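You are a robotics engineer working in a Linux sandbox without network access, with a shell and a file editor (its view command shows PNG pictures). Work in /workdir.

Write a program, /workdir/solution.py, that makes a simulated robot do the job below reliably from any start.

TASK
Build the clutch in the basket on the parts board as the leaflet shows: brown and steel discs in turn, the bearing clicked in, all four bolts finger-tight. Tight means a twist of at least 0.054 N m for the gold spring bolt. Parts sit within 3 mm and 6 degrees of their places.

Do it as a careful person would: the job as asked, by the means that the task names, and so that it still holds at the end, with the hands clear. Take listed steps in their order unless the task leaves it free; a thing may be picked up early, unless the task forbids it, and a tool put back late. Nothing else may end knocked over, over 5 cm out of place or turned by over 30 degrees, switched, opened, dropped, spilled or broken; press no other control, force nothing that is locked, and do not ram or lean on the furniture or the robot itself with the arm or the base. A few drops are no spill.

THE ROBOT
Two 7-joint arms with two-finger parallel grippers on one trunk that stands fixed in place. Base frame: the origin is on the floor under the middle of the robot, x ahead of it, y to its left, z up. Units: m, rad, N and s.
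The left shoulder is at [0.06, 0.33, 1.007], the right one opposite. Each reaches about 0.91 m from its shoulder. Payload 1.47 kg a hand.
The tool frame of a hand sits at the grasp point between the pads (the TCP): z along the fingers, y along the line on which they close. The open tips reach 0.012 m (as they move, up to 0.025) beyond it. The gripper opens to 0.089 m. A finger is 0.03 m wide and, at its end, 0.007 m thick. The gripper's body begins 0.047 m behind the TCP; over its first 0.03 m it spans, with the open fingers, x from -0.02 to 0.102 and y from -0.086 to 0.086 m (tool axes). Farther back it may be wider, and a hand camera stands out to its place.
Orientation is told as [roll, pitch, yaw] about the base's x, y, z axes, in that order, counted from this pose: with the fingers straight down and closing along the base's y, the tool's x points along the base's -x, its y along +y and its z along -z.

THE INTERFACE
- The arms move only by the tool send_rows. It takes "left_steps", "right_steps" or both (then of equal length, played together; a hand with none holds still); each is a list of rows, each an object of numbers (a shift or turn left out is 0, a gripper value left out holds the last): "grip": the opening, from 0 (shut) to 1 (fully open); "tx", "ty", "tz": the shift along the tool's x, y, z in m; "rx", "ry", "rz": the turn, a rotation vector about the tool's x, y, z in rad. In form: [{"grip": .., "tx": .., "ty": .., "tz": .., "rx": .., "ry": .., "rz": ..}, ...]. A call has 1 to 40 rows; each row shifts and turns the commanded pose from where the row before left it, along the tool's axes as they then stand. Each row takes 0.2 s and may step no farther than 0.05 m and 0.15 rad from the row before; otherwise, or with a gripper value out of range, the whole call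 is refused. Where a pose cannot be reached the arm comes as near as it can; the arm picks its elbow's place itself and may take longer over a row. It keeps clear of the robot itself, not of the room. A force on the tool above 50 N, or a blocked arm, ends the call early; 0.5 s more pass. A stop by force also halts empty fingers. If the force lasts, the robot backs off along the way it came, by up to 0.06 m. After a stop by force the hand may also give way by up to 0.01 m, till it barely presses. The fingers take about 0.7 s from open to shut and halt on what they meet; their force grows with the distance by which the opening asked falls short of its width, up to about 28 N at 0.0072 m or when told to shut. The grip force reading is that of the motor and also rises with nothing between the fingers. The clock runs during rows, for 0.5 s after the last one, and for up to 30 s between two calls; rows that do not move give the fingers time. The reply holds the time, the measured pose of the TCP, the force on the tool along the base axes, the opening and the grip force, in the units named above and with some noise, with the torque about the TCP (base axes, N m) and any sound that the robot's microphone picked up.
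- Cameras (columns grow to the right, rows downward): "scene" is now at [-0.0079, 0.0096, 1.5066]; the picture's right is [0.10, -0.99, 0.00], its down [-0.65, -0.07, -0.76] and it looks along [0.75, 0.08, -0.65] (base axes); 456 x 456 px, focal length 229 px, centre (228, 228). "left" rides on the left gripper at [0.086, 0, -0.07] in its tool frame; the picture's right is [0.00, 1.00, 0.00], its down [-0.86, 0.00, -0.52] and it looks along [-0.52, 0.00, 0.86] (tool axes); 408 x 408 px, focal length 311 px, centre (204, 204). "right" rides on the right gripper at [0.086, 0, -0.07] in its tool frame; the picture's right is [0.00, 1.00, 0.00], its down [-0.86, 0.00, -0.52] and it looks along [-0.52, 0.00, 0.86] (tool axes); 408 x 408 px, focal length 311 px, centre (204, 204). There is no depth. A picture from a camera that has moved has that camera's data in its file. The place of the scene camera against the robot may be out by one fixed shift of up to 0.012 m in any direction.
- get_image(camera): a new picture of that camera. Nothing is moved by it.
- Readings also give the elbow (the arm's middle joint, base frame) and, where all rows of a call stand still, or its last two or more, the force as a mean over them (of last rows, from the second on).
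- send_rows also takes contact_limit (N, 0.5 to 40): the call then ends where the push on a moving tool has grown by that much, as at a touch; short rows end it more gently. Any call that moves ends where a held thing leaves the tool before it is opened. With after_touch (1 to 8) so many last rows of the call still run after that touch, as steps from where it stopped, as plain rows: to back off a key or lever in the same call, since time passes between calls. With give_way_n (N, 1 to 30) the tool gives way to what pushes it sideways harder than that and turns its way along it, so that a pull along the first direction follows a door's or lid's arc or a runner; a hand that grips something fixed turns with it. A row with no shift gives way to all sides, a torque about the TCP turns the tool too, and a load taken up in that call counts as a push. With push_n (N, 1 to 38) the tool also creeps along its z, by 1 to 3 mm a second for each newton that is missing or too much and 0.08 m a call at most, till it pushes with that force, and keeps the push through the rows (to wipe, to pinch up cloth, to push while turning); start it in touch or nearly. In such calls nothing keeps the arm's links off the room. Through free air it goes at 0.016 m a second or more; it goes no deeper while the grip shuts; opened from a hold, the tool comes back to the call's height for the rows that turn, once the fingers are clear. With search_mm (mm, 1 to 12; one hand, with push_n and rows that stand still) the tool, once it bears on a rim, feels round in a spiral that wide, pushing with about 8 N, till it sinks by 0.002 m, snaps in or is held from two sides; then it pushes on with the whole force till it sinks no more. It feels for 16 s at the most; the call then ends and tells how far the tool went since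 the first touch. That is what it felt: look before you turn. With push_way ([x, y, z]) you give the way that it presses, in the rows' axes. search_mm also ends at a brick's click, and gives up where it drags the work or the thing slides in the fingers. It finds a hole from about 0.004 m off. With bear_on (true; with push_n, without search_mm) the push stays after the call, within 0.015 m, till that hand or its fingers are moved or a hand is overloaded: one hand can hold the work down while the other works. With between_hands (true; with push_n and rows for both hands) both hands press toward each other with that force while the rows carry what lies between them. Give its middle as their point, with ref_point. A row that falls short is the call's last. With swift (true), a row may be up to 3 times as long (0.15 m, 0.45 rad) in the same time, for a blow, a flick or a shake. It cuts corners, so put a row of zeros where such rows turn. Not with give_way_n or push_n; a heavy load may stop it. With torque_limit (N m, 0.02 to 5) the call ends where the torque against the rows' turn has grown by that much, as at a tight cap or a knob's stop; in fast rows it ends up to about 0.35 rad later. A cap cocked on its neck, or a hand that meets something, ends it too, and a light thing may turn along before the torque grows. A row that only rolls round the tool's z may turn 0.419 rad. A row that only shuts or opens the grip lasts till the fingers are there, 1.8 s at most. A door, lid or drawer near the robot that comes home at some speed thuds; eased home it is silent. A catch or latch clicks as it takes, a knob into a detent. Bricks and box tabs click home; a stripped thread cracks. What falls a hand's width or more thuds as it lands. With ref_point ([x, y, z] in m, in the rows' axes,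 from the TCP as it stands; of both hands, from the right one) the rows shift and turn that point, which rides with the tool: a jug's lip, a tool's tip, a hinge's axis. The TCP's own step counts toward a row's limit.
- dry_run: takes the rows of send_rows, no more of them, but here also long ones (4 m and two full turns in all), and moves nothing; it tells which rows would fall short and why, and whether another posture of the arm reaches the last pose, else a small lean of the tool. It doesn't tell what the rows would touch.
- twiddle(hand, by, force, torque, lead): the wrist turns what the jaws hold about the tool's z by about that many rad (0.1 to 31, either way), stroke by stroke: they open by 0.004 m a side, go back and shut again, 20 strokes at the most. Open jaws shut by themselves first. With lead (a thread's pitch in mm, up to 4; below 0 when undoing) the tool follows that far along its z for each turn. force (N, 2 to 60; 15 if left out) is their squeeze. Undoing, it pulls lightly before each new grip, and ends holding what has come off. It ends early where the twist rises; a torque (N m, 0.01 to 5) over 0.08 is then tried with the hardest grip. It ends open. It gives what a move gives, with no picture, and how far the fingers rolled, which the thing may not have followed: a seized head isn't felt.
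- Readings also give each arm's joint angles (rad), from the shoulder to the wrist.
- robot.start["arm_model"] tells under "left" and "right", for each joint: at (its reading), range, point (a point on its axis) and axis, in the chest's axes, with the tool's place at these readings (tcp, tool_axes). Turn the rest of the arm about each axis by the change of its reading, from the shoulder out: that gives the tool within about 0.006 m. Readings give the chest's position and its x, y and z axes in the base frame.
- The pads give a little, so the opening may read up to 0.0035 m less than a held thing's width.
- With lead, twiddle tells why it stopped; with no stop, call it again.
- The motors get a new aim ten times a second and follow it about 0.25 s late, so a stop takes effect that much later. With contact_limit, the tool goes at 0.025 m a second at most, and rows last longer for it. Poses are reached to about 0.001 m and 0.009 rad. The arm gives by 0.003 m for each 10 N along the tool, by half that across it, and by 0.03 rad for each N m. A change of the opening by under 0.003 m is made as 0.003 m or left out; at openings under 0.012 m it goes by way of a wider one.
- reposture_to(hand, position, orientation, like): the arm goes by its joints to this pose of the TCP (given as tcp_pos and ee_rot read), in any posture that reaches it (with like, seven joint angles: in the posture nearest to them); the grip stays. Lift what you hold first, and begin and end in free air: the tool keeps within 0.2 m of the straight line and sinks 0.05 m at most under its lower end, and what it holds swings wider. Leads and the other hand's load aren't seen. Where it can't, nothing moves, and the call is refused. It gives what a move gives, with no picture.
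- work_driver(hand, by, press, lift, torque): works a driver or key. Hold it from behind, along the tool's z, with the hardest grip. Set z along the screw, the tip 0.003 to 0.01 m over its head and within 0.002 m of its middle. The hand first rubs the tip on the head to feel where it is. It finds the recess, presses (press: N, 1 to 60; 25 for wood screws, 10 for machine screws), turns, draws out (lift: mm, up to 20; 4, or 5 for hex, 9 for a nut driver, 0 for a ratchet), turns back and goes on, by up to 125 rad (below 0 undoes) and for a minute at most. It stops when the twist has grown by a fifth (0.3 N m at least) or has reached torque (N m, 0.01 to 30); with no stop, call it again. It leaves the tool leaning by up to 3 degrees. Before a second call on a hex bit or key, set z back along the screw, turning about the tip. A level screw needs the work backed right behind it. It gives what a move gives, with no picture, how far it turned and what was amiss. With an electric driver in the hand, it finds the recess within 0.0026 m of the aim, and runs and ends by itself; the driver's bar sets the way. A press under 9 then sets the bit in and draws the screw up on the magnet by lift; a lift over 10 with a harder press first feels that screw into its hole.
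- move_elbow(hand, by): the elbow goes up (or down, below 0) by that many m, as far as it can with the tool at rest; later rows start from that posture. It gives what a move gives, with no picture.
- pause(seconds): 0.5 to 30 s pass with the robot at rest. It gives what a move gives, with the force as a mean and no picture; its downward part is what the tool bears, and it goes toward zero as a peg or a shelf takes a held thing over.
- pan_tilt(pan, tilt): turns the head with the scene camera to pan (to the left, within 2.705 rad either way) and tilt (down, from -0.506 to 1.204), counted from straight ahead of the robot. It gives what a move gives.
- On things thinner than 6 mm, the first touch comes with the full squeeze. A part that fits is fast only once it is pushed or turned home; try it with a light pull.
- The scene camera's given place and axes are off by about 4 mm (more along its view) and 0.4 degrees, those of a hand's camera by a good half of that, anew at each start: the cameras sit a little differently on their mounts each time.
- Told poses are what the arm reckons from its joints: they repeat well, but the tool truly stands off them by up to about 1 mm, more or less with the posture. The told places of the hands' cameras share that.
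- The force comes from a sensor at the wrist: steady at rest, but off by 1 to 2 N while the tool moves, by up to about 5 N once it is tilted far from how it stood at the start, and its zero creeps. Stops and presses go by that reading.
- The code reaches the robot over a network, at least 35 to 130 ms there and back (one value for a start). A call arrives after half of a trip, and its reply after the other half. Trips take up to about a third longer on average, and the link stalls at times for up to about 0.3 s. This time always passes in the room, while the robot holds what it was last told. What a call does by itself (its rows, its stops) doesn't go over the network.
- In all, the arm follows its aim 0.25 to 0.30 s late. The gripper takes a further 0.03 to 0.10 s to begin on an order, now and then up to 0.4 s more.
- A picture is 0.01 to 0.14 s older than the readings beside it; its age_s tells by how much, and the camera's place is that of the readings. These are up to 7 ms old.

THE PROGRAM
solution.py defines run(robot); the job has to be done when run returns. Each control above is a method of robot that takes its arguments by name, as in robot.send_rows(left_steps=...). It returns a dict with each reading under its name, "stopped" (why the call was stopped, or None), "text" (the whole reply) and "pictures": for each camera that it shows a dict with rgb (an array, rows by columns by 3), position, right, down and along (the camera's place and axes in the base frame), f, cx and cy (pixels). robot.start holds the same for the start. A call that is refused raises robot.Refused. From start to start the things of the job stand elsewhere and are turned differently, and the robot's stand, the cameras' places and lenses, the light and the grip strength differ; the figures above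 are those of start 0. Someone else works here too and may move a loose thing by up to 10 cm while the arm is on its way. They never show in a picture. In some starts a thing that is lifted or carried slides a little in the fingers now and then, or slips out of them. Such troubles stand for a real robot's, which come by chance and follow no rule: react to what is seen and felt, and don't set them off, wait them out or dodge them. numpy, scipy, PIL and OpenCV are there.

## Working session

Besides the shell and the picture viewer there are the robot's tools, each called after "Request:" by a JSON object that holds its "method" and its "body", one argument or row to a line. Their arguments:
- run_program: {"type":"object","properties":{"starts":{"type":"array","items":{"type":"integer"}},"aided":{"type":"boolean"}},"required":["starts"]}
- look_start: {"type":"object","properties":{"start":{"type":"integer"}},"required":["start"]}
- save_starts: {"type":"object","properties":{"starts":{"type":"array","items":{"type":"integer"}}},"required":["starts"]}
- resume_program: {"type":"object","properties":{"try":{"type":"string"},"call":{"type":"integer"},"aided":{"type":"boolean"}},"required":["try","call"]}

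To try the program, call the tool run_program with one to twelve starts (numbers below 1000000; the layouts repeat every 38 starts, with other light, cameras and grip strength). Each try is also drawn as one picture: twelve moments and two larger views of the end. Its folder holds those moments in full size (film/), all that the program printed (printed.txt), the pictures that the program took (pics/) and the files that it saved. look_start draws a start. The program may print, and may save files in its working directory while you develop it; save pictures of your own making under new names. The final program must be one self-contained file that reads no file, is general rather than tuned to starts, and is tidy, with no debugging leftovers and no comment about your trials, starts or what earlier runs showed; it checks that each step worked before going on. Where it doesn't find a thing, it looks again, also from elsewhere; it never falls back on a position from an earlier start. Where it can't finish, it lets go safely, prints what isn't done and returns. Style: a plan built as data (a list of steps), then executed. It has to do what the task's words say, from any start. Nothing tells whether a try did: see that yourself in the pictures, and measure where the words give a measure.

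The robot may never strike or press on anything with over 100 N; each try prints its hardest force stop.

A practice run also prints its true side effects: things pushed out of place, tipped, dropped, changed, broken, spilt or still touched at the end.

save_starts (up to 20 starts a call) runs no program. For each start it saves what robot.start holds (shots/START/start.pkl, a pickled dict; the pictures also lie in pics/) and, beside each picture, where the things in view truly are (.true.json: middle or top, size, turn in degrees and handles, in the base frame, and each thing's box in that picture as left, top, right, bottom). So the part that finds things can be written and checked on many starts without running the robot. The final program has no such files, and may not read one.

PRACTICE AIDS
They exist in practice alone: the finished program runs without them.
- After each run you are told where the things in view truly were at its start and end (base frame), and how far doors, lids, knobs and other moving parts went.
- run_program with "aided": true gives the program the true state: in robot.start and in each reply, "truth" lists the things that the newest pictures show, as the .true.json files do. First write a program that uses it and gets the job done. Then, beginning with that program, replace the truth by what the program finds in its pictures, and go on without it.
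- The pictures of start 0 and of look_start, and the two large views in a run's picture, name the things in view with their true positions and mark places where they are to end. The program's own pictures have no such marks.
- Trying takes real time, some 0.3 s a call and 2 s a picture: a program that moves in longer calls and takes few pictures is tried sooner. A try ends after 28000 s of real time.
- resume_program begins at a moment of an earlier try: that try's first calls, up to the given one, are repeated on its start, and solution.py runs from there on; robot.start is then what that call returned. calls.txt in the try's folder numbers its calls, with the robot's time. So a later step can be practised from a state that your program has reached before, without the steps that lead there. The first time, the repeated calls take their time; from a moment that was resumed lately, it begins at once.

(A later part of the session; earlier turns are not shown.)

```bash
cd /workdir && wc -l src/*.py dev/h.py && cat dev.sh build.sh && cat src/a_geometry.py src/b_things.py
```

```text
  122 src/a_geometry.py
  188 src/b_things.py
  327 src/c_arm.py
  135 src/d_pictures.py
  154 src/e_edges.py
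  193 src/f_parts.py
  147 src/g_grips.py
  181 src/h_eyes.py
  254 src/i_work.py
   53 src/j_plan.py
   89 dev/h.py
 1843 total
#!/bin/bash
# dev.sh "python settings" [try step] : builds src + harness; with try/step embeds that state and prints the call number
cd /workdir; echo "$1" > /tmp/settings.py
if [ -n "$2" ]; then python3 - "$2" "$3" >> /tmp/settings.py <<'PY'
import sys,pickle,base64
b=pickle.load(open(f'/workdir/runs/{sys.argv[1]}/data.pkl','rb'))['states'][int(sys.argv[2])]
print('RESUME=%r; FIRST=%s'%(base64.b64encode(b),sys.argv[2])); print('call',pickle.loads(b)['calls'],file=sys.stderr)
PY
fi
./build.sh dev/h.py /tmp/settings.py; python3 -c "exec(open('solution.py').read())" && wc -l solution.py
#!/bin/bash
# build.sh [extra files]: concatenates src/*.py (+ extras) into solution.py
cd /workdir; cat src/[a-z]_*.py "$@" > solution.py; python -c "import ast;ast.parse(open('/workdir/solution.py').read())"
"""Builds the clutch of the leaflet in the basket on the parts board.

The job is a list of steps (PLAN, at the end of the file). Each step finds its part with the
cameras, fits it, and checks the result before the next one begins.

Poses are 4 x 4 matrices in the robot's base frame. Lengths are in m and angles in rad.
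"""
import copy
import functools
import itertools
from dataclasses import dataclass, field

import cv2
import numpy as np
from scipy.spatial.transform import Rotation

MM = 0.001
DEG = np.pi / 180
X, Y, Z = np.eye(3)


class Setback(Exception):
    """A try at a step went wrong in a way that another try may mend."""


# --------------------------------------------------------------------------- geometry

def norm(v):
    return np.linalg.norm(v, axis=-1)


def unit(v):
    return np.asarray(v, float) / norm(v)[..., None]


def pose(position=(0, 0, 0), axes=np.eye(3)):
    result = np.eye(4)
    result[:3, :3], result[:3, 3] = axes, position
    return result


def shift(x=0.0, y=0.0, z=0.0):
    return pose((x, y, z))


def spin(axis, angle=1.0):
    return pose(axes=Rotation.from_rotvec(np.asarray(axis, float) * angle).as_matrix())


def level(x, y, z, yaw=0.0):
    return shift(x, y, z) @ spin(Z, yaw)


def aligned(position, z_axis, y_axis):
    """The pose with this z axis whose y axis comes nearest to y_axis."""
    x_axis = unit(np.cross(y_axis, z_axis))
    return pose(position, np.array([x_axis, np.cross(unit(z_axis), x_axis), unit(z_axis)]).T)


def moved(poses, by):
    result = np.array(poses)
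    result[..., :3, 3] += by
    return result


def inverse(poses):
    return np.linalg.inv(poses)


def carry(poses, points):
    """Points (n, 3), given in the frame of each pose, in the frame that the poses are given in."""
    return points @ poses[..., :3, :3].swapaxes(-1, -2) + poses[..., None, :3, 3]


def rotation_vector(poses):
    return Rotation.from_matrix(poses[..., :3, :3]).as_rotvec()


def yaw_of(poses):
    return np.arctan2(poses[..., 1, 0], poses[..., 0, 0])


def tilt_of(poses):
    return np.arccos(np.clip(poses[..., 2, 2], -1, 1))


def heading(angle):
    return np.stack([np.cos(angle), np.sin(angle), np.zeros_like(angle)], -1)


def wrapped(angle, period=2 * np.pi):
    return (angle + period / 2) % period - period / 2


def between(start, end, step=0.04, turn=0.14):
    """Evenly spaced poses on the straight way from start (left out) to end."""
    way, rotation = end[:3, 3] - start[:3, 3], rotation_vector(inverse(start) @ end)
    count = int(np.ceil(max(norm(way) / step, norm(rotation) / turn, 1) - 1e-9))
    return [moved(start @ spin(rotation, k / count), way * k / count) for k in range(1, count + 1)]


def edge_points(xs, ys, zs, spacing):
    """Points on the edges of a box."""
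    sides = [np.linspace(a, b, int(np.ceil(abs(b - a) / spacing)) + 1) for a, b in (xs, ys, zs)]
    grid = np.stack(np.meshgrid(*sides), -1).reshape(-1, 3)
    return grid[((grid == grid.min(0)) | (grid == grid.max(0))).sum(1) > 1]


def circle(radius, z=0.0, count=24, x=0.0, y=0.0):
    return heading(np.arange(count) * 2 * np.pi / count) * radius + (x, y, z)


def ramp(values, zero, one):
    return np.clip((values - zero) / (one - zero), 0, 1)


def grid_points(xs, ys):
    return np.stack(np.meshgrid(xs, ys, [0.0], indexing="ij"), -1)[:, :, 0]


def ticks(half, step):
    return np.arange(-round(half / step), round(half / step) + 1) * step

# --------------------------------------------------------------------------- the things of the job
# The board's frame and the basket's frame have their origin in the middle of the mat's top, with
# x pointing away from the front edge. A part's frame has z along its axis, from its lower end up.

MAT_HEIGHT = 0.754  # above the floor; refined by touch
MAT_HALF = 80 * MM
BOARD_TOP, TABLE_TOP = -2 * MM, -14 * MM
BOARD_X, BOARD_Y = (-0.15, 0.13), (-0.35, 0.29)
FURNITURE = [  # x from, x to, y from, y to, top
    (*BOARD_X, *BOARD_Y, BOARD_TOP),
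    (-MAT_HALF, MAT_HALF, -MAT_HALF, MAT_HALF, 0.0),
    (-0.140, 0.120, 0.148, 0.268, 0.023),  # disc rack
    (-0.109, -0.081, -0.316, -0.114, 0.017),  # bolt rail
    (0.022, 0.058, -0.308, -0.272, 0.011),  # pin block
    *[(-0.036, -0.024, y - 0.006, y + 0.006, 0.007) for y in (-0.14, -0.19, -0.24, -0.29)],  # pegs
    (-0.90, 0.70, -0.90, -0.72, 2.0),  # wall
]
WOOD = np.array([0.2, -0.33])  # the board's colour: logs of red and of blue over green
LEAFLET_HALF, LEAFLET_DEPTH, LEAFLET_HEIGHT = 0.21, 0.193, 0.265

WALL_INSIDE, WALL_OUTSIDE, WALL_TOP, SLOT_HALF = 56 * MM, 60.6 * MM, 46 * MM, 9.4 * MM
GEAR_RADIUS, GEAR_TOP = 69 * MM, 9 * MM
HUB_INSIDE, HUB_OUTSIDE, HUB_TOP = 39.5 * MM, 44.5 * MM, 34.5 * MM
SHAFT_TOP, STACK_FLOOR = 30 * MM, 19.5 * MM
POST_RADIUS, POST_HOLE, POST_TOP = 4.5 * MM, 2.65 * MM, 56 * MM
POSTS = 27 * MM * heading(np.array([45, -135, -45, 135]) * DEG)
DISC_INSIDE, DISC_OUTSIDE, TAB_HALF = 45.8 * MM, 54.4 * MM, 7 * MM
PLATE_FACE, CUP_RADIUS, BOSS_RADIUS = 15.2 * MM, 9.7 * MM, 16.5 * MM


@dataclass(frozen=True)
class Kind:
    name: str
    cylinders: tuple  # along the axis, in mm: from, to, radius
    patch: float = 0.0  # the area of its colour in a picture from above, in square mm
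    handles: tuple = (0,)  # the cylinders that may be gripped
    opening: float = 16 * MM  # of the fingers, when they come down round it
    rests: tuple = ((0, (0,)),)  # tilts at which it can lie, each with tilts from which it settles there

    @property
    def body(self):
        return np.array(self.cylinders) * MM

    @property
    def length(self):
        return self.body[-1, 1]

    @property
    def radius(self):
        return self.body[:, 2].max()

    def rims(self, count=24):
        """For each cylinder, points round its two ends."""
        return np.array([np.vstack([circle(r, low, count), circle(r, high, count)]) for low, high, r in self.body])


BROWN = Kind("brown disc", ((0, 3, 62),))
STEEL = Kind("steel disc", ((0, 1.6, 54),))
PLATE = Kind("pressure plate", ((0, 12, 39), (12, 15.5, 54), (15.5, 26, 16.5)), 9000, (2,), 46 * MM)
BEARING = Kind("bearing", ((0, 8, 13),), 520, (0,), 35 * MM)
SEAL = Kind("bearing's blue seal", ((7.8, 8, 10.8),), 330)
SPRING = Kind("spring", ((0, 28, 8.8),), 420, (0,), 27 * MM, ((0, (0, 15)), (90, (90,))))
BOLT = Kind("bolt", ((0, 12, 3), (12, 14, 10), (14, 22, 5.4)), 300, (0, 1, 2), 27 * MM,
            ((0, (0,)), (60, (60, 72)), (122, (122, 137))))
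PIN = Kind("lifter pin", ((0, 1.5, 3.7), (1.5, 8, 4.5), (8, 18, 7), (18, 19, 6.2)), 200, (2,), 23 * MM,
           ((0, (0,)), (90, (90, 105, 120))))

RACK_Y = 0.208
RACK = [(BROWN, x, 0.056) for x in (-0.010, -0.046, -0.082, -0.118)] + [(STEEL, x, 0.051) for x in (0.026, 0.062, 0.098)]


@dataclass(eq=False)
class Part:
    kind: Kind
    pose: np.ndarray
    shots: list = field(default_factory=list)  # close pictures of it as it lies now

    @property
    def middle(self):
        return self.pose[:3, 3] + self.pose[:3, 2] * self.kind.length / 2


class Bench:
    """What is known of the work place, and the room that it leaves for the arms."""

    CORNER, CELLS = np.array([-0.7, -0.9]), (1300, 1600)

    def __init__(self, board, leaflet=None):
        self.board, self.basket = board, board
        self.leaflet = board @ shift(0.17) if leaflet is None else leaflet  # the middle of its front edge
        self.loose = []  # Parts, with poses in the base frame
        self.fitted = []  # Parts, with poses in the basket's frame

    def set_board(self, board):
        """Takes the board to be at this pose, with the discs in its rack."""
        self.__init__(board)
        for kind, slot, height in RACK:
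            self.loose.append(Part(kind, board @ shift(slot, RACK_Y, height) @ spin(Y, 90 * DEG)
                                   @ level(0, 0, -kind.length / 2, 22.5 * DEG)))

    def is_open(self, point):
        """Whether a point is on the part of the table where small parts lie, off basket, rack and leaflet."""
        local, on_leaflet = carry(inverse(self.board), point[None])[0], carry(inverse(self.leaflet), point[None])[0]
        return (rectangle_mask(local, (-0.21, 0.35), (-0.55, 0.14)) and norm(local[:2]) > GEAR_RADIUS and local[2] < 0.05
                and not rectangle_mask(on_leaflet, (-0.008, LEAFLET_DEPTH), (-LEAFLET_HALF - 0.02, LEAFLET_HALF + 0.02)))

    def free_spots(self, kind, room):
        """Up to two flat spots on the board with room for a part, as near to the robot as may be."""
        spots = carry(self.board, grid_points(np.arange(-0.138, 0.12, 0.01), np.arange(-0.34, 0.12, 0.01)).reshape(-1, 3))
        free = sum(room.gap(spots, round(kind.radius / MM) + extra) > -0.5 * MM for extra in (8, 16, 24, 32, 45, 60))
        flat = np.abs(room.gap(spots, -9) - room.gap(spots, 9)) < 0.5 * MM
        far = np.hypot(spots[:, 0] - 0.06, np.abs(spots[:, 1]) + 0.33)  # from the farther shoulder
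        costs = np.where(flat & (free > 0), 8 * np.maximum(far, 0.55) - 0.5 * free, np.inf)
        chosen = []
        while len(chosen) < 2 and np.isfinite(costs.min()):
            chosen.append(spots[costs.argmin()])
            costs[norm(spots - chosen[-1]) < 0.12] = np.inf
        return chosen

    def heights(self, without=None):
        """A map of the highest thing over each square millimetre, in the board's frame."""
        grid = np.full(self.CELLS, TABLE_TOP, np.float32)
        to_board = inverse(self.board)

        def raise_to(outline, top):
            cells = np.round((outline[:, 1::-1] - self.CORNER[::-1]) / MM).astype(np.int32)
            cells = np.clip(cells, 0, np.array(self.CELLS[::-1]) - 1)
            column, row, columns, rows = cv2.boundingRect(cells)
            inside = np.zeros((rows, columns), np.uint8)
            cv2.fillConvexPoly(inside, cv2.convexHull(cells - (column, row)), 1)
            patch = grid[row:row + rows, column:column + columns]
            np.maximum(patch, top, out=patch, where=inside > 0)

        for x0, x1, y0, y1, top in FURNITURE:
            raise_to(grid_points((x0, x1), (y0, y1)).reshape(-1, 3), top)
        for share in np.arange(0, 1, 0.05):
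            xs, ys = np.array([share, 2 - share]) * LEAFLET_DEPTH / 2, np.array([-1, 1]) * (LEAFLET_HALF + 0.025)
            raise_to(carry(to_board @ self.leaflet, grid_points(xs, ys).reshape(-1, 3)), share * LEAFLET_HEIGHT + 0.01)
        basket = to_board @ self.basket
        raise_to(carry(basket, circle(GEAR_RADIUS)), GEAR_TOP)
        raise_to(carry(basket, circle(WALL_OUTSIDE)), SHAFT_TOP)
        for inner, outer, top in (HUB_INSIDE, HUB_OUTSIDE, HUB_TOP), (WALL_INSIDE, WALL_OUTSIDE, WALL_TOP):
            ring = carry(basket, np.vstack([circle(inner, count=48), circle(outer, count=48)]))
            for k in range(48):
                raise_to(ring[[k - 1, k, 48 + (k - 1) % 48, 48 + k]], top)
        for x, y, _ in POSTS:
            raise_to(carry(basket, circle(POST_RADIUS, x=x, y=y)), POST_TOP)
        placed = [Part(part.kind, self.basket @ part.pose) for part in self.fitted]
        for part in placed + [part for part in self.loose if part is not without]:
            for rims in carry(to_board @ part.pose, part.kind.rims().reshape(-1, 3)).reshape(-1, 48, 3):
                raise_to(rims, rims[:, 2].max())
        return HeightMap(grid, to_board, self.CORNER)


class HeightMap:
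    def __init__(self, grid, to_board, corner):
        self.grids, self.to_board, self.corner = {0: grid}, to_board, corner

    def gap(self, points, berth=0):
        """How far each point is above the highest (or, below 0, lowest) within berth (mm) of it."""
        if berth not in self.grids:
            brush = cv2.getStructuringElement(cv2.MORPH_ELLIPSE if berth < 5 else cv2.MORPH_RECT, (2 * abs(berth) + 1,) * 2)
            self.grids[berth] = (cv2.dilate if berth > 0 else cv2.erode)(self.grids[0], brush)
        grid = self.grids[berth]
        local = points @ self.to_board[:3, :3].T + self.to_board[:3, 3]
        cells = np.clip(np.round((local[..., :2] - self.corner) / MM).astype(int), 0, np.array(grid.shape) - 1)
        return local[..., 2] - grid[cells[..., 0], cells[..., 1]]

    def finger_gap(self, tools, width, berth):
        """For each tool pose, how far the fingers could sink before they touch something."""
        return self.gap(carry(tools, finger_points(width)), berth).min(-1)

    def hand_gap(self, tools, width, berth):
        """The same for the whole hand."""
        body = self.gap(carry(tools, body_points(width)), berth + 7).min(-1) - 4 * MM
        return np.minimum(self.finger_gap(tools, width, berth), body)

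    def resting(self, kind, where):
        """A part's pose, raised or lowered so that it just stands on what is under it."""
        return moved(where, -self.gap(carry(where, kind.rims().reshape(-1, 3)), -3).min() * Z)

    def arm_gap(self, joints):
        """The same for the links between the given joint positions."""
        shares = np.linspace(0, 1, 5)[:, None, None, None]
        points = joints[:, 2:6] * shares + joints[:, 3:7] * (1 - shares)
        return self.gap(points, 62).min((0, 2)) - 62 * MM
```

```bash
cd /workdir && cat src/c_arm.py src/d_pictures.py
```

```text
# --------------------------------------------------------------------------- the arms

FULL_OPENING = 89 * MM
PAD_HALF = 15 * MM
HAND_DOWN = np.diag([-1.0, 1.0, -1.0])
CAMERA_ON_TOOL = aligned((0.086, 0, -0.07), (-0.5175, 0, 0.8557), (-0.8557, 0, -0.5175))
HAND_BODY = [((-0.024, 0.024), (-0.053, 0.053), (-0.070, -0.047)),
             ((-0.036, 0.036), (-0.053, 0.053), (-0.170, -0.070)),
             ((-0.056, -0.036), (-0.030, 0.030), (-0.118, -0.080)),
             ((0.036, 0.107), (-0.030, 0.030), (-0.105, -0.062))]


def tip_reach(width):
    """How far the finger tips stand beyond the TCP; they swing on an arc as they open."""
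    return 0.0251 - 0.055 + np.sqrt(0.055 ** 2 - ((width - 0.018) / 2) ** 2)


def finger_boxes(width):
    """Pad, back and knuckle of each finger, in the tool's frame."""
    tip, inner = tip_reach(width), width / 2
    return [(xs, (side * inner, side * (inner + thick)), (tip - back, tip - front))
            for side in (-1, 1)
            for xs, thick, front, back in (((-PAD_HALF, PAD_HALF), 0.0065, 0.0, 0.040),
                                           ((-0.009, 0.009), 0.013, 0.008, 0.042),
                                           ((-0.015, 0.015), 0.020, 0.040, 0.060))]


def finger_points(width):
    return np.vstack([edge_points(*box, 0.0044) for box in finger_boxes(width)[:2] + finger_boxes(width)[3:5]])


def body_points(width):
    span = 0.052 + 0.38 * width
    links = (-0.015, 0.015), (-span, span), (-0.080, tip_reach(width) - 0.058)
    return np.vstack([edge_points(*box, 0.014) for box in finger_boxes(width)[2::3] + [links] + HAND_BODY])


class Chain:
    """Kinematics of one arm, for many postures at once."""

    def __init__(self, model, chest):
        self.at = np.array(model["at"])
        self.low, self.high = np.array(model["range"]).T
        self.points = carry(chest, np.vstack([model["point"], model["tcp"]]))
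        self.axes = unit(np.array(model["axis"]) @ chest[:3, :3].T)
        self.tool_axes = Rotation.from_matrix(chest[:3, :3] @ np.array(model["tool_axes"]).T).as_matrix()
        self.skew = np.array([np.cross(np.eye(3), axis) for axis in self.axes])
        self.shoulder = self.points[1]

    def forward(self, angles):
        """Joint positions, joint axes and tool pose of each posture."""
        turns = np.atleast_2d(angles) - self.at
        joints, axes = np.empty((len(turns), 8, 3)), np.empty((len(turns), 7, 3))
        joints[:, 0], rotation = self.points[0], np.eye(3)
        for j, skew in enumerate(self.skew):
            axes[:, j] = rotation @ self.axes[j]
            turn = turns[:, j, None, None]
            rotation = rotation @ (np.eye(3) + np.sin(turn) * skew + (1 - np.cos(turn)) * (skew @ skew))
            joints[:, j + 1] = joints[:, j] + rotation @ (self.points[j + 1] - self.points[j])
        tools = np.tile(np.eye(4), (len(turns), 1, 1))
        tools[:, :3, :3], tools[:, :3, 3] = rotation @ self.tool_axes, joints[:, 7]
        return joints, axes, tools

    def approach(self, angles, goals, rounds, ease=np.ones(7), damping=1e-5):
        """Least joint motion toward the goals; returns the postures and what is left to go."""
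        for _ in range(rounds + 1):
            joints, axes, tools = self.forward(angles)
            turn = rotation_vector(goals[..., :3, :3] @ tools[:, :3, :3].swapaxes(1, 2))
            error = np.hstack([goals[..., :3, 3] - tools[:, :3, 3], turn])
            lever = np.concatenate([np.cross(axes, joints[:, 7:] - joints[:, :7]), axes], 2)
            eased = lever * ease[:, None]
            change = (eased @ np.linalg.solve(lever.swapaxes(1, 2) @ eased + damping * np.eye(6), error[..., None]))[..., 0]
            angles = angles + change / np.maximum(1, np.abs(change / np.sqrt(ease)).max(1, keepdims=True) / 0.4)
        return angles, norm(error[:, :3]) + 0.2 * norm(error[:, 3:])

    def follow(self, angles, path):
        """The postures that the arm goes through along a path of tool poses, and the worst miss."""
        postures, worst = [], 0.0
        for goal in path:
            angles, miss = self.approach(np.atleast_2d(angles), goal, 3)
            postures.append(angles[0])
            worst = max(worst, miss[0])
        return np.array(postures), worst

    def strain(self, angles, room):
        """A cost for postures near a joint's limit, full stretch, a flat wrist or the furniture."""
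        def short(value, enough, scale):
            return (np.maximum(0, enough - value) / scale) ** 2
        joints = self.forward(angles)[0]
        margin = np.minimum(angles - self.low, self.high - angles).min(1)
        off_trunk = np.maximum(joints[:, 5:, 0] - 0.2, np.abs(joints[:, 5:, 1]) - 0.28).min(1)
        return (short(margin, 0.55, 0.25) + short(angles[:, 3], 0.85, 0.3) + short(off_trunk, 0.03, 0.03)
                + short(room.arm_gap(joints), 0.03, 0.012) + 0.3 * short(angles[:, 5], 0.4, 0.6)
                + 0.15 * angles[:, 2] ** 2 + 0.08 * angles[:, 4] ** 2)

    def solve(self, goals, room):
        """The easiest posture for each tool pose and its strain, which is infinite out of reach."""
        best, least = np.zeros((len(goals), 7)), np.full(len(goals), np.inf)
        wrists = goals[:, :3, 3] - 0.247 * goals[:, :3, 2] - self.shoulder
        near = np.flatnonzero(norm(wrists) < 0.73)
        if not len(near):
            return best, least
        hand = np.sign(self.axes[0, 2])
        for swivel in (0.0, -0.8, 0.8):
            angles = np.tile([0, 0.2, swivel, 1.8, 0, 1.0, 0], (len(near), 1))
            angles[:, 0] = hand * np.arctan2(wrists[near, 1], wrists[near, 0]) - 0.7 * swivel
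            angles, _ = self.approach(angles, goals[near], 8, np.array([1, 1, 0.02, 1, 1, 1, 30]), 2e-3)
            angles[:, 3] = np.maximum(angles[:, 3], 0.6)
            angles, miss = self.approach(angles, goals[near], 7, np.array([1, 1, 0.1, 1, 1, 1, 1]))
            angles[:, 6] = wrapped(angles[:, 6])
            strain = np.where((miss < 0.3 * MM) & (angles[:, 3] > 0.45), self.strain(angles, room), np.inf)
            better = strain < np.minimum(least[near], TOO_STRAINED)
            best[near[better]], least[near[better]] = angles[better], strain[better]
        return best, least


TOO_STRAINED = 3.0


class Arm:
    """One arm with its gripper and camera."""

    def __init__(self, robot, side, readings, bench):
        self.robot, self.side, self.readings, self.bench = robot, side, readings, bench
        chest = pose(readings["chest position"], np.array(readings["chest axes"]).T)
        self.chain = Chain(readings["arm_model"][side], chest)
        self.aim = self.tool
        self.mount = np.eye(4)  # from the camera's told pose to its true one
        self.wood = WOOD  # the board's colour in this camera
        self.load = None  # the held Part, with its pose in the tool's frame
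        self.heard = []  # the texts of the replies that told of a sound

    def reading(self, name):
        return np.array(self.readings[f"{self.side}_{name}"])

    @property
    def tool(self):
        return pose(self.reading("tcp_pos"), Rotation.from_euler("xyz", self.reading("ee_rot")).as_matrix() @ HAND_DOWN)

    @property
    def angles(self):
        return self.reading("joint angles")

    @property
    def width(self):
        return float(self.reading("width"))

    def call(self, control, **arguments):
        reply = getattr(self.robot, control)(**arguments)
        self.readings.update(reply)
        if "heard:" in reply["text"]:
            self.heard.append(reply["text"].split("heard:")[1].splitlines()[0])
        if "held thing left" in (reply["stopped"] or ""):
            self.load = None
        return reply

    def halted(self, reason):
        return Setback(f"the {self.side} arm was stopped: {reason.split(': ')[-1].split(';')[0]}")

    def send(self, rows, **options):
        return self.call("send_rows", **{f"{self.side}_steps": rows}, **options)

    def grip(self, width):
        self.send([{"grip": float(np.clip(width / FULL_OPENING, 0, 1))}])
        return self.width

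    def let_go(self, width):
        self.load = None
        self.grip(width)

    def play(self, path, step=0.04, **options):
        """Runs through the tool poses of a path; returns why it was stopped, if it was."""
        poses = [self.aim]
        for goal in path:
            poses += between(poses[-1], goal, step)
        changes = [inverse(a) @ b for a, b in zip(poses, poses[1:])]
        rows = [dict(zip(("tx", "ty", "tz", "rx", "ry", "rz"), map(float, [*c[:3, 3], *rotation_vector(c)])))
                for c in changes]
        for first in range(0, len(rows), 40):
            stopped = self.send(rows[first:first + 40], **options)["stopped"]
            if stopped:
                self.aim = self.tool
                if "row's line" in stopped:
                    way = unit(poses[-1][:3, 3] - poses[-2][:3, 3])
                    self.aim = moved(poses[-1], way * (way @ (self.tool - poses[-1])[:3, 3]))
                return stopped
        self.aim = poses[-1]
        return None

    def is_at(self, goal):
        error = inverse(goal) @ self.tool
        return norm(error[:3, 3]) < 1.3 * MM and norm(rotation_vector(error)) < 0.7 * DEG

    def move(self, *path, step=0.04):
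        """Moves through free air to the last pose of a path."""
        for _ in range(3):
            stopped = self.play(path, step)
            if stopped:
                raise self.halted(stopped)
            if not self.is_at(path[-1]):
                self.call("pause", seconds=0.5)
            if self.is_at(path[-1]):
                return
            self.aim, path = self.tool, path[-1:]
        if norm((self.tool - path[-1])[:3, 3]) > 3 * MM:
            raise Setback(f"the {self.side} arm fell short of its goal")

    def rise(self, height, step=0.04):
        self.move(moved(self.aim, height * Z), step=step)

    def feel(self, goal, force=3.0):
        """Moves gently to a pose; True if the hand touched something on the way."""
        stopped = self.play([goal], 2.5 * MM, contact_limit=force)
        if stopped and "as much as was asked" not in stopped:
            raise self.halted(stopped)
        return bool(stopped)

    def is_clear(self, path, room):
        """Whether hand and load keep off everything along a path, or no nearer than at its ends."""
        path = np.array(path)
        gaps = room.hand_gap(path, self.width, 6)
        if self.load:
            rims = self.load.kind.rims().reshape(-1, 3)
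            gaps = np.minimum(gaps, room.gap(carry(path @ self.load.pose, rims), 6).min(1))
        return gaps.min() >= min(10 * MM, gaps[0], gaps[-1]) - 0.5 * MM

    def lifted(self, tool, angles, height):
        """The way up from a pose, drawn toward the shoulder where the reach would not do."""
        inward = unit((self.chain.shoulder - tool[:3, 3]) * (1, 1, 0))
        for draw in (0.0, 0.3, 0.7):
            way = between(tool, moved(tool, height * (Z + draw * inward)), 0.02)
            postures, miss = self.chain.follow(angles, way)
            if miss < MM and postures[-1, 3] > min(0.6, angles[3] - 0.02):
                break
        return way, postures[-1]

    def travel(self, goal, angles=None, width=None):
        """Goes over all that is in the way to a tool pose, arriving in about the given posture."""
        if width is not None:
            self.travel(goal, angles)
            if abs(self.width - width) > MM:
                self.grip(width)
            return
        room = self.bench.heights()
        if angles is None:
            (angles,), (strain,) = self.chain.solve(goal[None], room)
            if np.isinf(strain):
                raise Setback(f"the {self.side} arm can't reach where it has to go")
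        origin = self.aim, self.angles
        for height in (0.0, 0.02, 0.04, 0.07, 0.10, 0.14, 0.19):
            up, start = self.lifted(*origin, height)
            down, end = self.lifted(goal, angles, height)
            line = np.linspace(start, end, int(np.abs(end - start).max() / 0.04) + 2)
            joints, _, across = self.chain.forward(line)
            across = [up[-1], *across[1:-1], down[-1]]
            if not self.is_clear(across, room) or room.arm_gap(joints).min() < 0:
                continue
            across = spaced(across)
            postures, miss = self.chain.follow(start, across)
            strain, planned = self.chain.strain(postures, room), self.chain.strain(line, room)
            if miss < MM and strain.max() < planned.max() + 1.5 and strain[-1] < planned[-1] + 0.5:
                return self.move(*[up[-1]] * (height > 0), *across, *[goal] * (height > 0))
            if height >= 0.07 and self.repose(up[-1], down[-1], end):
                return self.move(goal)
        raise Setback(f"the {self.side} arm finds no free way")

    def repose(self, start, goal, angles):
        """Goes from start to goal by the joints, into the given posture; False if the robot won't."""
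        self.move(start)
        orientation = Rotation.from_matrix(goal[:3, :3] @ HAND_DOWN).as_euler("xyz")
        try:
            stopped = self.call("reposture_to", hand=self.side, position=goal[:3, 3].tolist(),
                                orientation=orientation.tolist(), like=angles.tolist())["stopped"]
        except self.robot.Refused:
            return False
        self.aim = self.tool if stopped else goal
        if stopped:
            raise self.halted(stopped)
        return True

    def park(self):
        """Takes the hand out of the other arm's way."""
        inward = np.arange(0, 70, 10) * DEG
        ways = yaw_of(self.bench.board) + np.sign(self.chain.shoulder[1]) * (45 * DEG - inward)
        spots = np.array([pose(self.chain.shoulder + 0.32 * heading(way), HAND_DOWN) @ spin(Z, np.pi - way) for way in ways])
        _, spot, angles = self.best_of(spots, 5 * inward)
        if norm((self.tool - spot)[:3, 3]) > 0.1:
            self.travel(spot, angles)

    def best_of(self, tools, costs, checked=True):
        """Of several tool poses, the free one that is easiest to go to: cost, pose and posture."""
        room = self.bench.heights()
        angles, strain = self.chain.solve(tools, room)
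        costs = costs + strain + 0.25 * norm(angles - self.angles)
        if checked:
            costs[room.hand_gap(tools, FULL_OPENING, 6) < 12 * MM] = np.inf
        return costs.min(), tools[costs.argmin()], angles[costs.argmin()]

    def view_of(self, target, distance, elevation, unlike=()):
        """The easiest way to look at a point, from another side than the given camera places."""
        azimuth, slope = np.array(list(itertools.product(np.arange(0, 360, 20), (15, 0, -12, -25)))).T * DEG
        ahead, pitch = heading(azimuth), (elevation + slope)[:, None]
        along, down = ahead * np.cos(pitch) - Z * np.sin(pitch), ahead * np.sin(pitch) + Z * np.cos(pitch)
        tools = np.array([aligned(target - distance * a, a, d) for a, d in zip(along, down)]) @ inverse(CAMERA_ON_TOOL)
        costs = (slope / (14 * DEG)) ** 2
        sight = target - 6 * MM * Z - along[:, None] * np.arange(25, 150, 3)[:, None] * MM
        costs += 6 * (self.bench.heights().gap(sight, 4).min(1) < 0)
        for eye in unlike:
            costs += 12 * np.maximum(0, along @ unit(target - eye) - 0.7)
        return self.best_of(tools, costs)

    def shoot(self):
        self.call("pause", seconds=0.5)
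        picture = self.robot.get_image(camera=self.side)["pictures"][self.side]
        return Shot(picture, self)


def spaced(path, step=0.036, turn=0.13):
    """Thins out a dense path (without its first pose) to about one pose for each row."""
    kept = [path[0]]
    for last, this in zip(path, path[1:]):
        change = inverse(kept[-1]) @ this
        if (norm(change[:3, 3]) > step or norm(rotation_vector(change)) > turn) and last is not kept[-1]:
            kept.append(last)
    return kept[1:] + [path[-1]]



# --------------------------------------------------------------------------- pictures

class Shot:
    """A picture with the pose of its camera, which rides on an arm or on the head."""

    def __init__(self, picture, arm=None):
        self.rgb, self.arm = np.asarray(picture["rgb"], np.float32), arm
        soft = np.log(cv2.GaussianBlur(self.rgb, None, 0.7) + 40)
        self.layers = soft @ np.float32([[1 / 3, 1.2, 0], [1 / 3, -1.2, -1.2], [1 / 3, 0, 1.2]])  # light, warm, cool
        self.told = aligned(picture["position"], picture["along"], picture["down"])
        self.focal, self.centre = picture["f"], np.array([picture["cx"], picture["cy"]]) - 0.5
        self.free = np.pad(np.ones(np.array(self.rgb.shape[:2]) - 4, np.uint8), 2)  # 0 where the view is hidden
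        for box in finger_boxes(arm.width) if arm else ():
            self.hide(carry(self.camera @ inverse(CAMERA_ON_TOOL), np.array(list(itertools.product(*box)))), 7)

    @property
    def camera(self):
        return self.told @ self.arm.mount if self.arm else self.told

    @property
    def eye(self):
        return self.camera[:3, 3]

    def hues(self):
        """How much redder and how much bluer than the board each pixel is, and how bright."""
        red, green, blue = np.moveaxis(cv2.GaussianBlur(self.rgb, None, 0.6) + 4, -1, 0)
        return np.log(red / green) - self.arm.wood[0], np.log(blue / green) - self.arm.wood[1], green

    def project(self, points, camera=None):
        camera = self.camera if camera is None else camera
        local = (points - camera[:3, 3]) @ camera[:3, :3]
        return self.centre + self.focal * local[..., :2] / np.maximum(local[..., 2:], 0.01)

    def ray(self, pixels):
        flat = (np.asarray(pixels, float) - self.centre) / self.focal
        return unit(flat @ self.camera[:3, :2].T + self.camera[:3, 2])

    def on_level(self, pixels, height):
        rays = self.ray(pixels)
        return self.eye + rays * ((height - self.eye[2]) / rays[..., 2])[..., None]

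    def sample(self, image, pixels):
        """The image's values at the given pixels."""
        if not pixels.size:
            return np.zeros(pixels.shape[:-1] + image.shape[2:])
        count = pixels.size // 2
        rows = np.resize(np.float32(pixels), (count // 1024 + 1, 1024, 2))
        values = cv2.remap(np.float32(image), rows, None, cv2.INTER_LINEAR, borderMode=cv2.BORDER_REPLICATE)
        return values.reshape(-1, *image.shape[2:])[:count].reshape(pixels.shape[:-1] + image.shape[2:])

    def shows(self, pixels):
        return self.sample(self.free, pixels) > 0.99

    def hide(self, corners, margin=2):
        hull = cv2.convexHull(np.int32(np.clip(self.project(corners), -3000, 3000)))
        cv2.fillConvexPoly(self.free, hull, 0)
        cv2.polylines(self.free, [hull], True, 0, 2 * margin)

    def without(self, part):
        """The same picture with a part blanked out."""
        other = copy.copy(self)
        other.free = self.free.copy()
        for rims in carry(part.pose, part.kind.rims()):
            other.hide(rims, 3)
        return other


def rectangle_mask(points, xs, ys, grow=0.0):
    return ((points[..., 0] > xs[0] - grow) & (points[..., 0] < xs[1] + grow)
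            & (points[..., 1] > ys[0] - grow) & (points[..., 1] < ys[1] + grow))


def match_pattern(shots, feature, pattern, around, span, yaws, cell):
    """The level pose, within span of a point, at which a pattern best matches the pictures.

    feature(shot, pixels) rates pixels; pattern(points) tells where the rating should be high, and
    how much each point counts. Returns the pose and how well it matches (0 to 1).
    """
    def grid(half):
        return grid_points(ticks(half, cell), ticks(half, cell))

    def total(image, weights):
        return cv2.matchTemplate(image, np.float32(weights), cv2.TM_CCORR)

    reach = round(norm(grid(0.5)[pattern(grid(0.5))[1] > 0]).max() / cell) * cell
    points = grid(span + reach) + around
    rating, seen = np.zeros((2,) + points.shape[:2], np.float32)
    for shot in shots:
        pixels = shot.project(points)
        shown = shot.shows(pixels)
        if shown.any():
            rating[shown] += feature(shot, pixels[shown])
        seen += shown
    rating, seen = rating / np.maximum(seen, 1), np.minimum(seen, 1)
    best = pose(around), 0.0
    for yaw in yaws:
        high, weight = pattern(grid(reach) @ spin(Z, yaw)[:3, :3])
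        count = np.maximum(total(seen, weight), 1)
        share, mean = np.clip(total(seen, weight * high) / count, 0, 1), total(rating, weight) / count
        spread = np.maximum(total(rating ** 2, weight) / count - mean ** 2, 0.01)
        score = (total(rating, weight * high) / count - share * mean) / np.sqrt(spread * (share - share ** 2 + 0.01))
        score *= np.minimum(1, count / (0.4 * weight.sum()))
        spot = np.unravel_index(score.argmax(), score.shape)
        if score[spot] > best[1]:
            best = level(*(grid(span)[spot] + around), yaw), score[spot]
    return best


def woodiness(shot, pixels):
    red, green, _ = np.moveaxis(shot.sample(shot.rgb, pixels), -1, 0)
    warmth = (red - green) / (red + green + 20)
    return 5 * np.clip(warmth - np.median(warmth), -0.11, 0.08)


def board_pattern(points):
    mat = rectangle_mask(points, (-MAT_HALF, MAT_HALF), (-MAT_HALF, MAT_HALF))
    wood = rectangle_mask(points, BOARD_X, BOARD_Y) & ~mat
    return wood, rectangle_mask(points, BOARD_X, BOARD_Y, 0.035) * (norm(points) > 0.06) * np.where(wood, 1, 2.0)


def mat_pattern(points):
    off_edge = np.abs(points).max(-1) - MAT_HALF
    return off_edge > 0, (np.abs(off_edge) < 0.012) * 1.0


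def paleness(shot, pixels):
    warm, cool, _ = shot.hues()
    return shot.sample(ramp(warm, -0.33, -0.22) * ramp(cool, 0.06, 0.15), pixels)


def leaflet_pattern(points):
    front = (0, 0.07), (-LEAFLET_HALF, LEAFLET_HALF)
    return rectangle_mask(points, *front), rectangle_mask(points, *front, 0.045) * (points[..., 0] < 0.07) * 1.0
```

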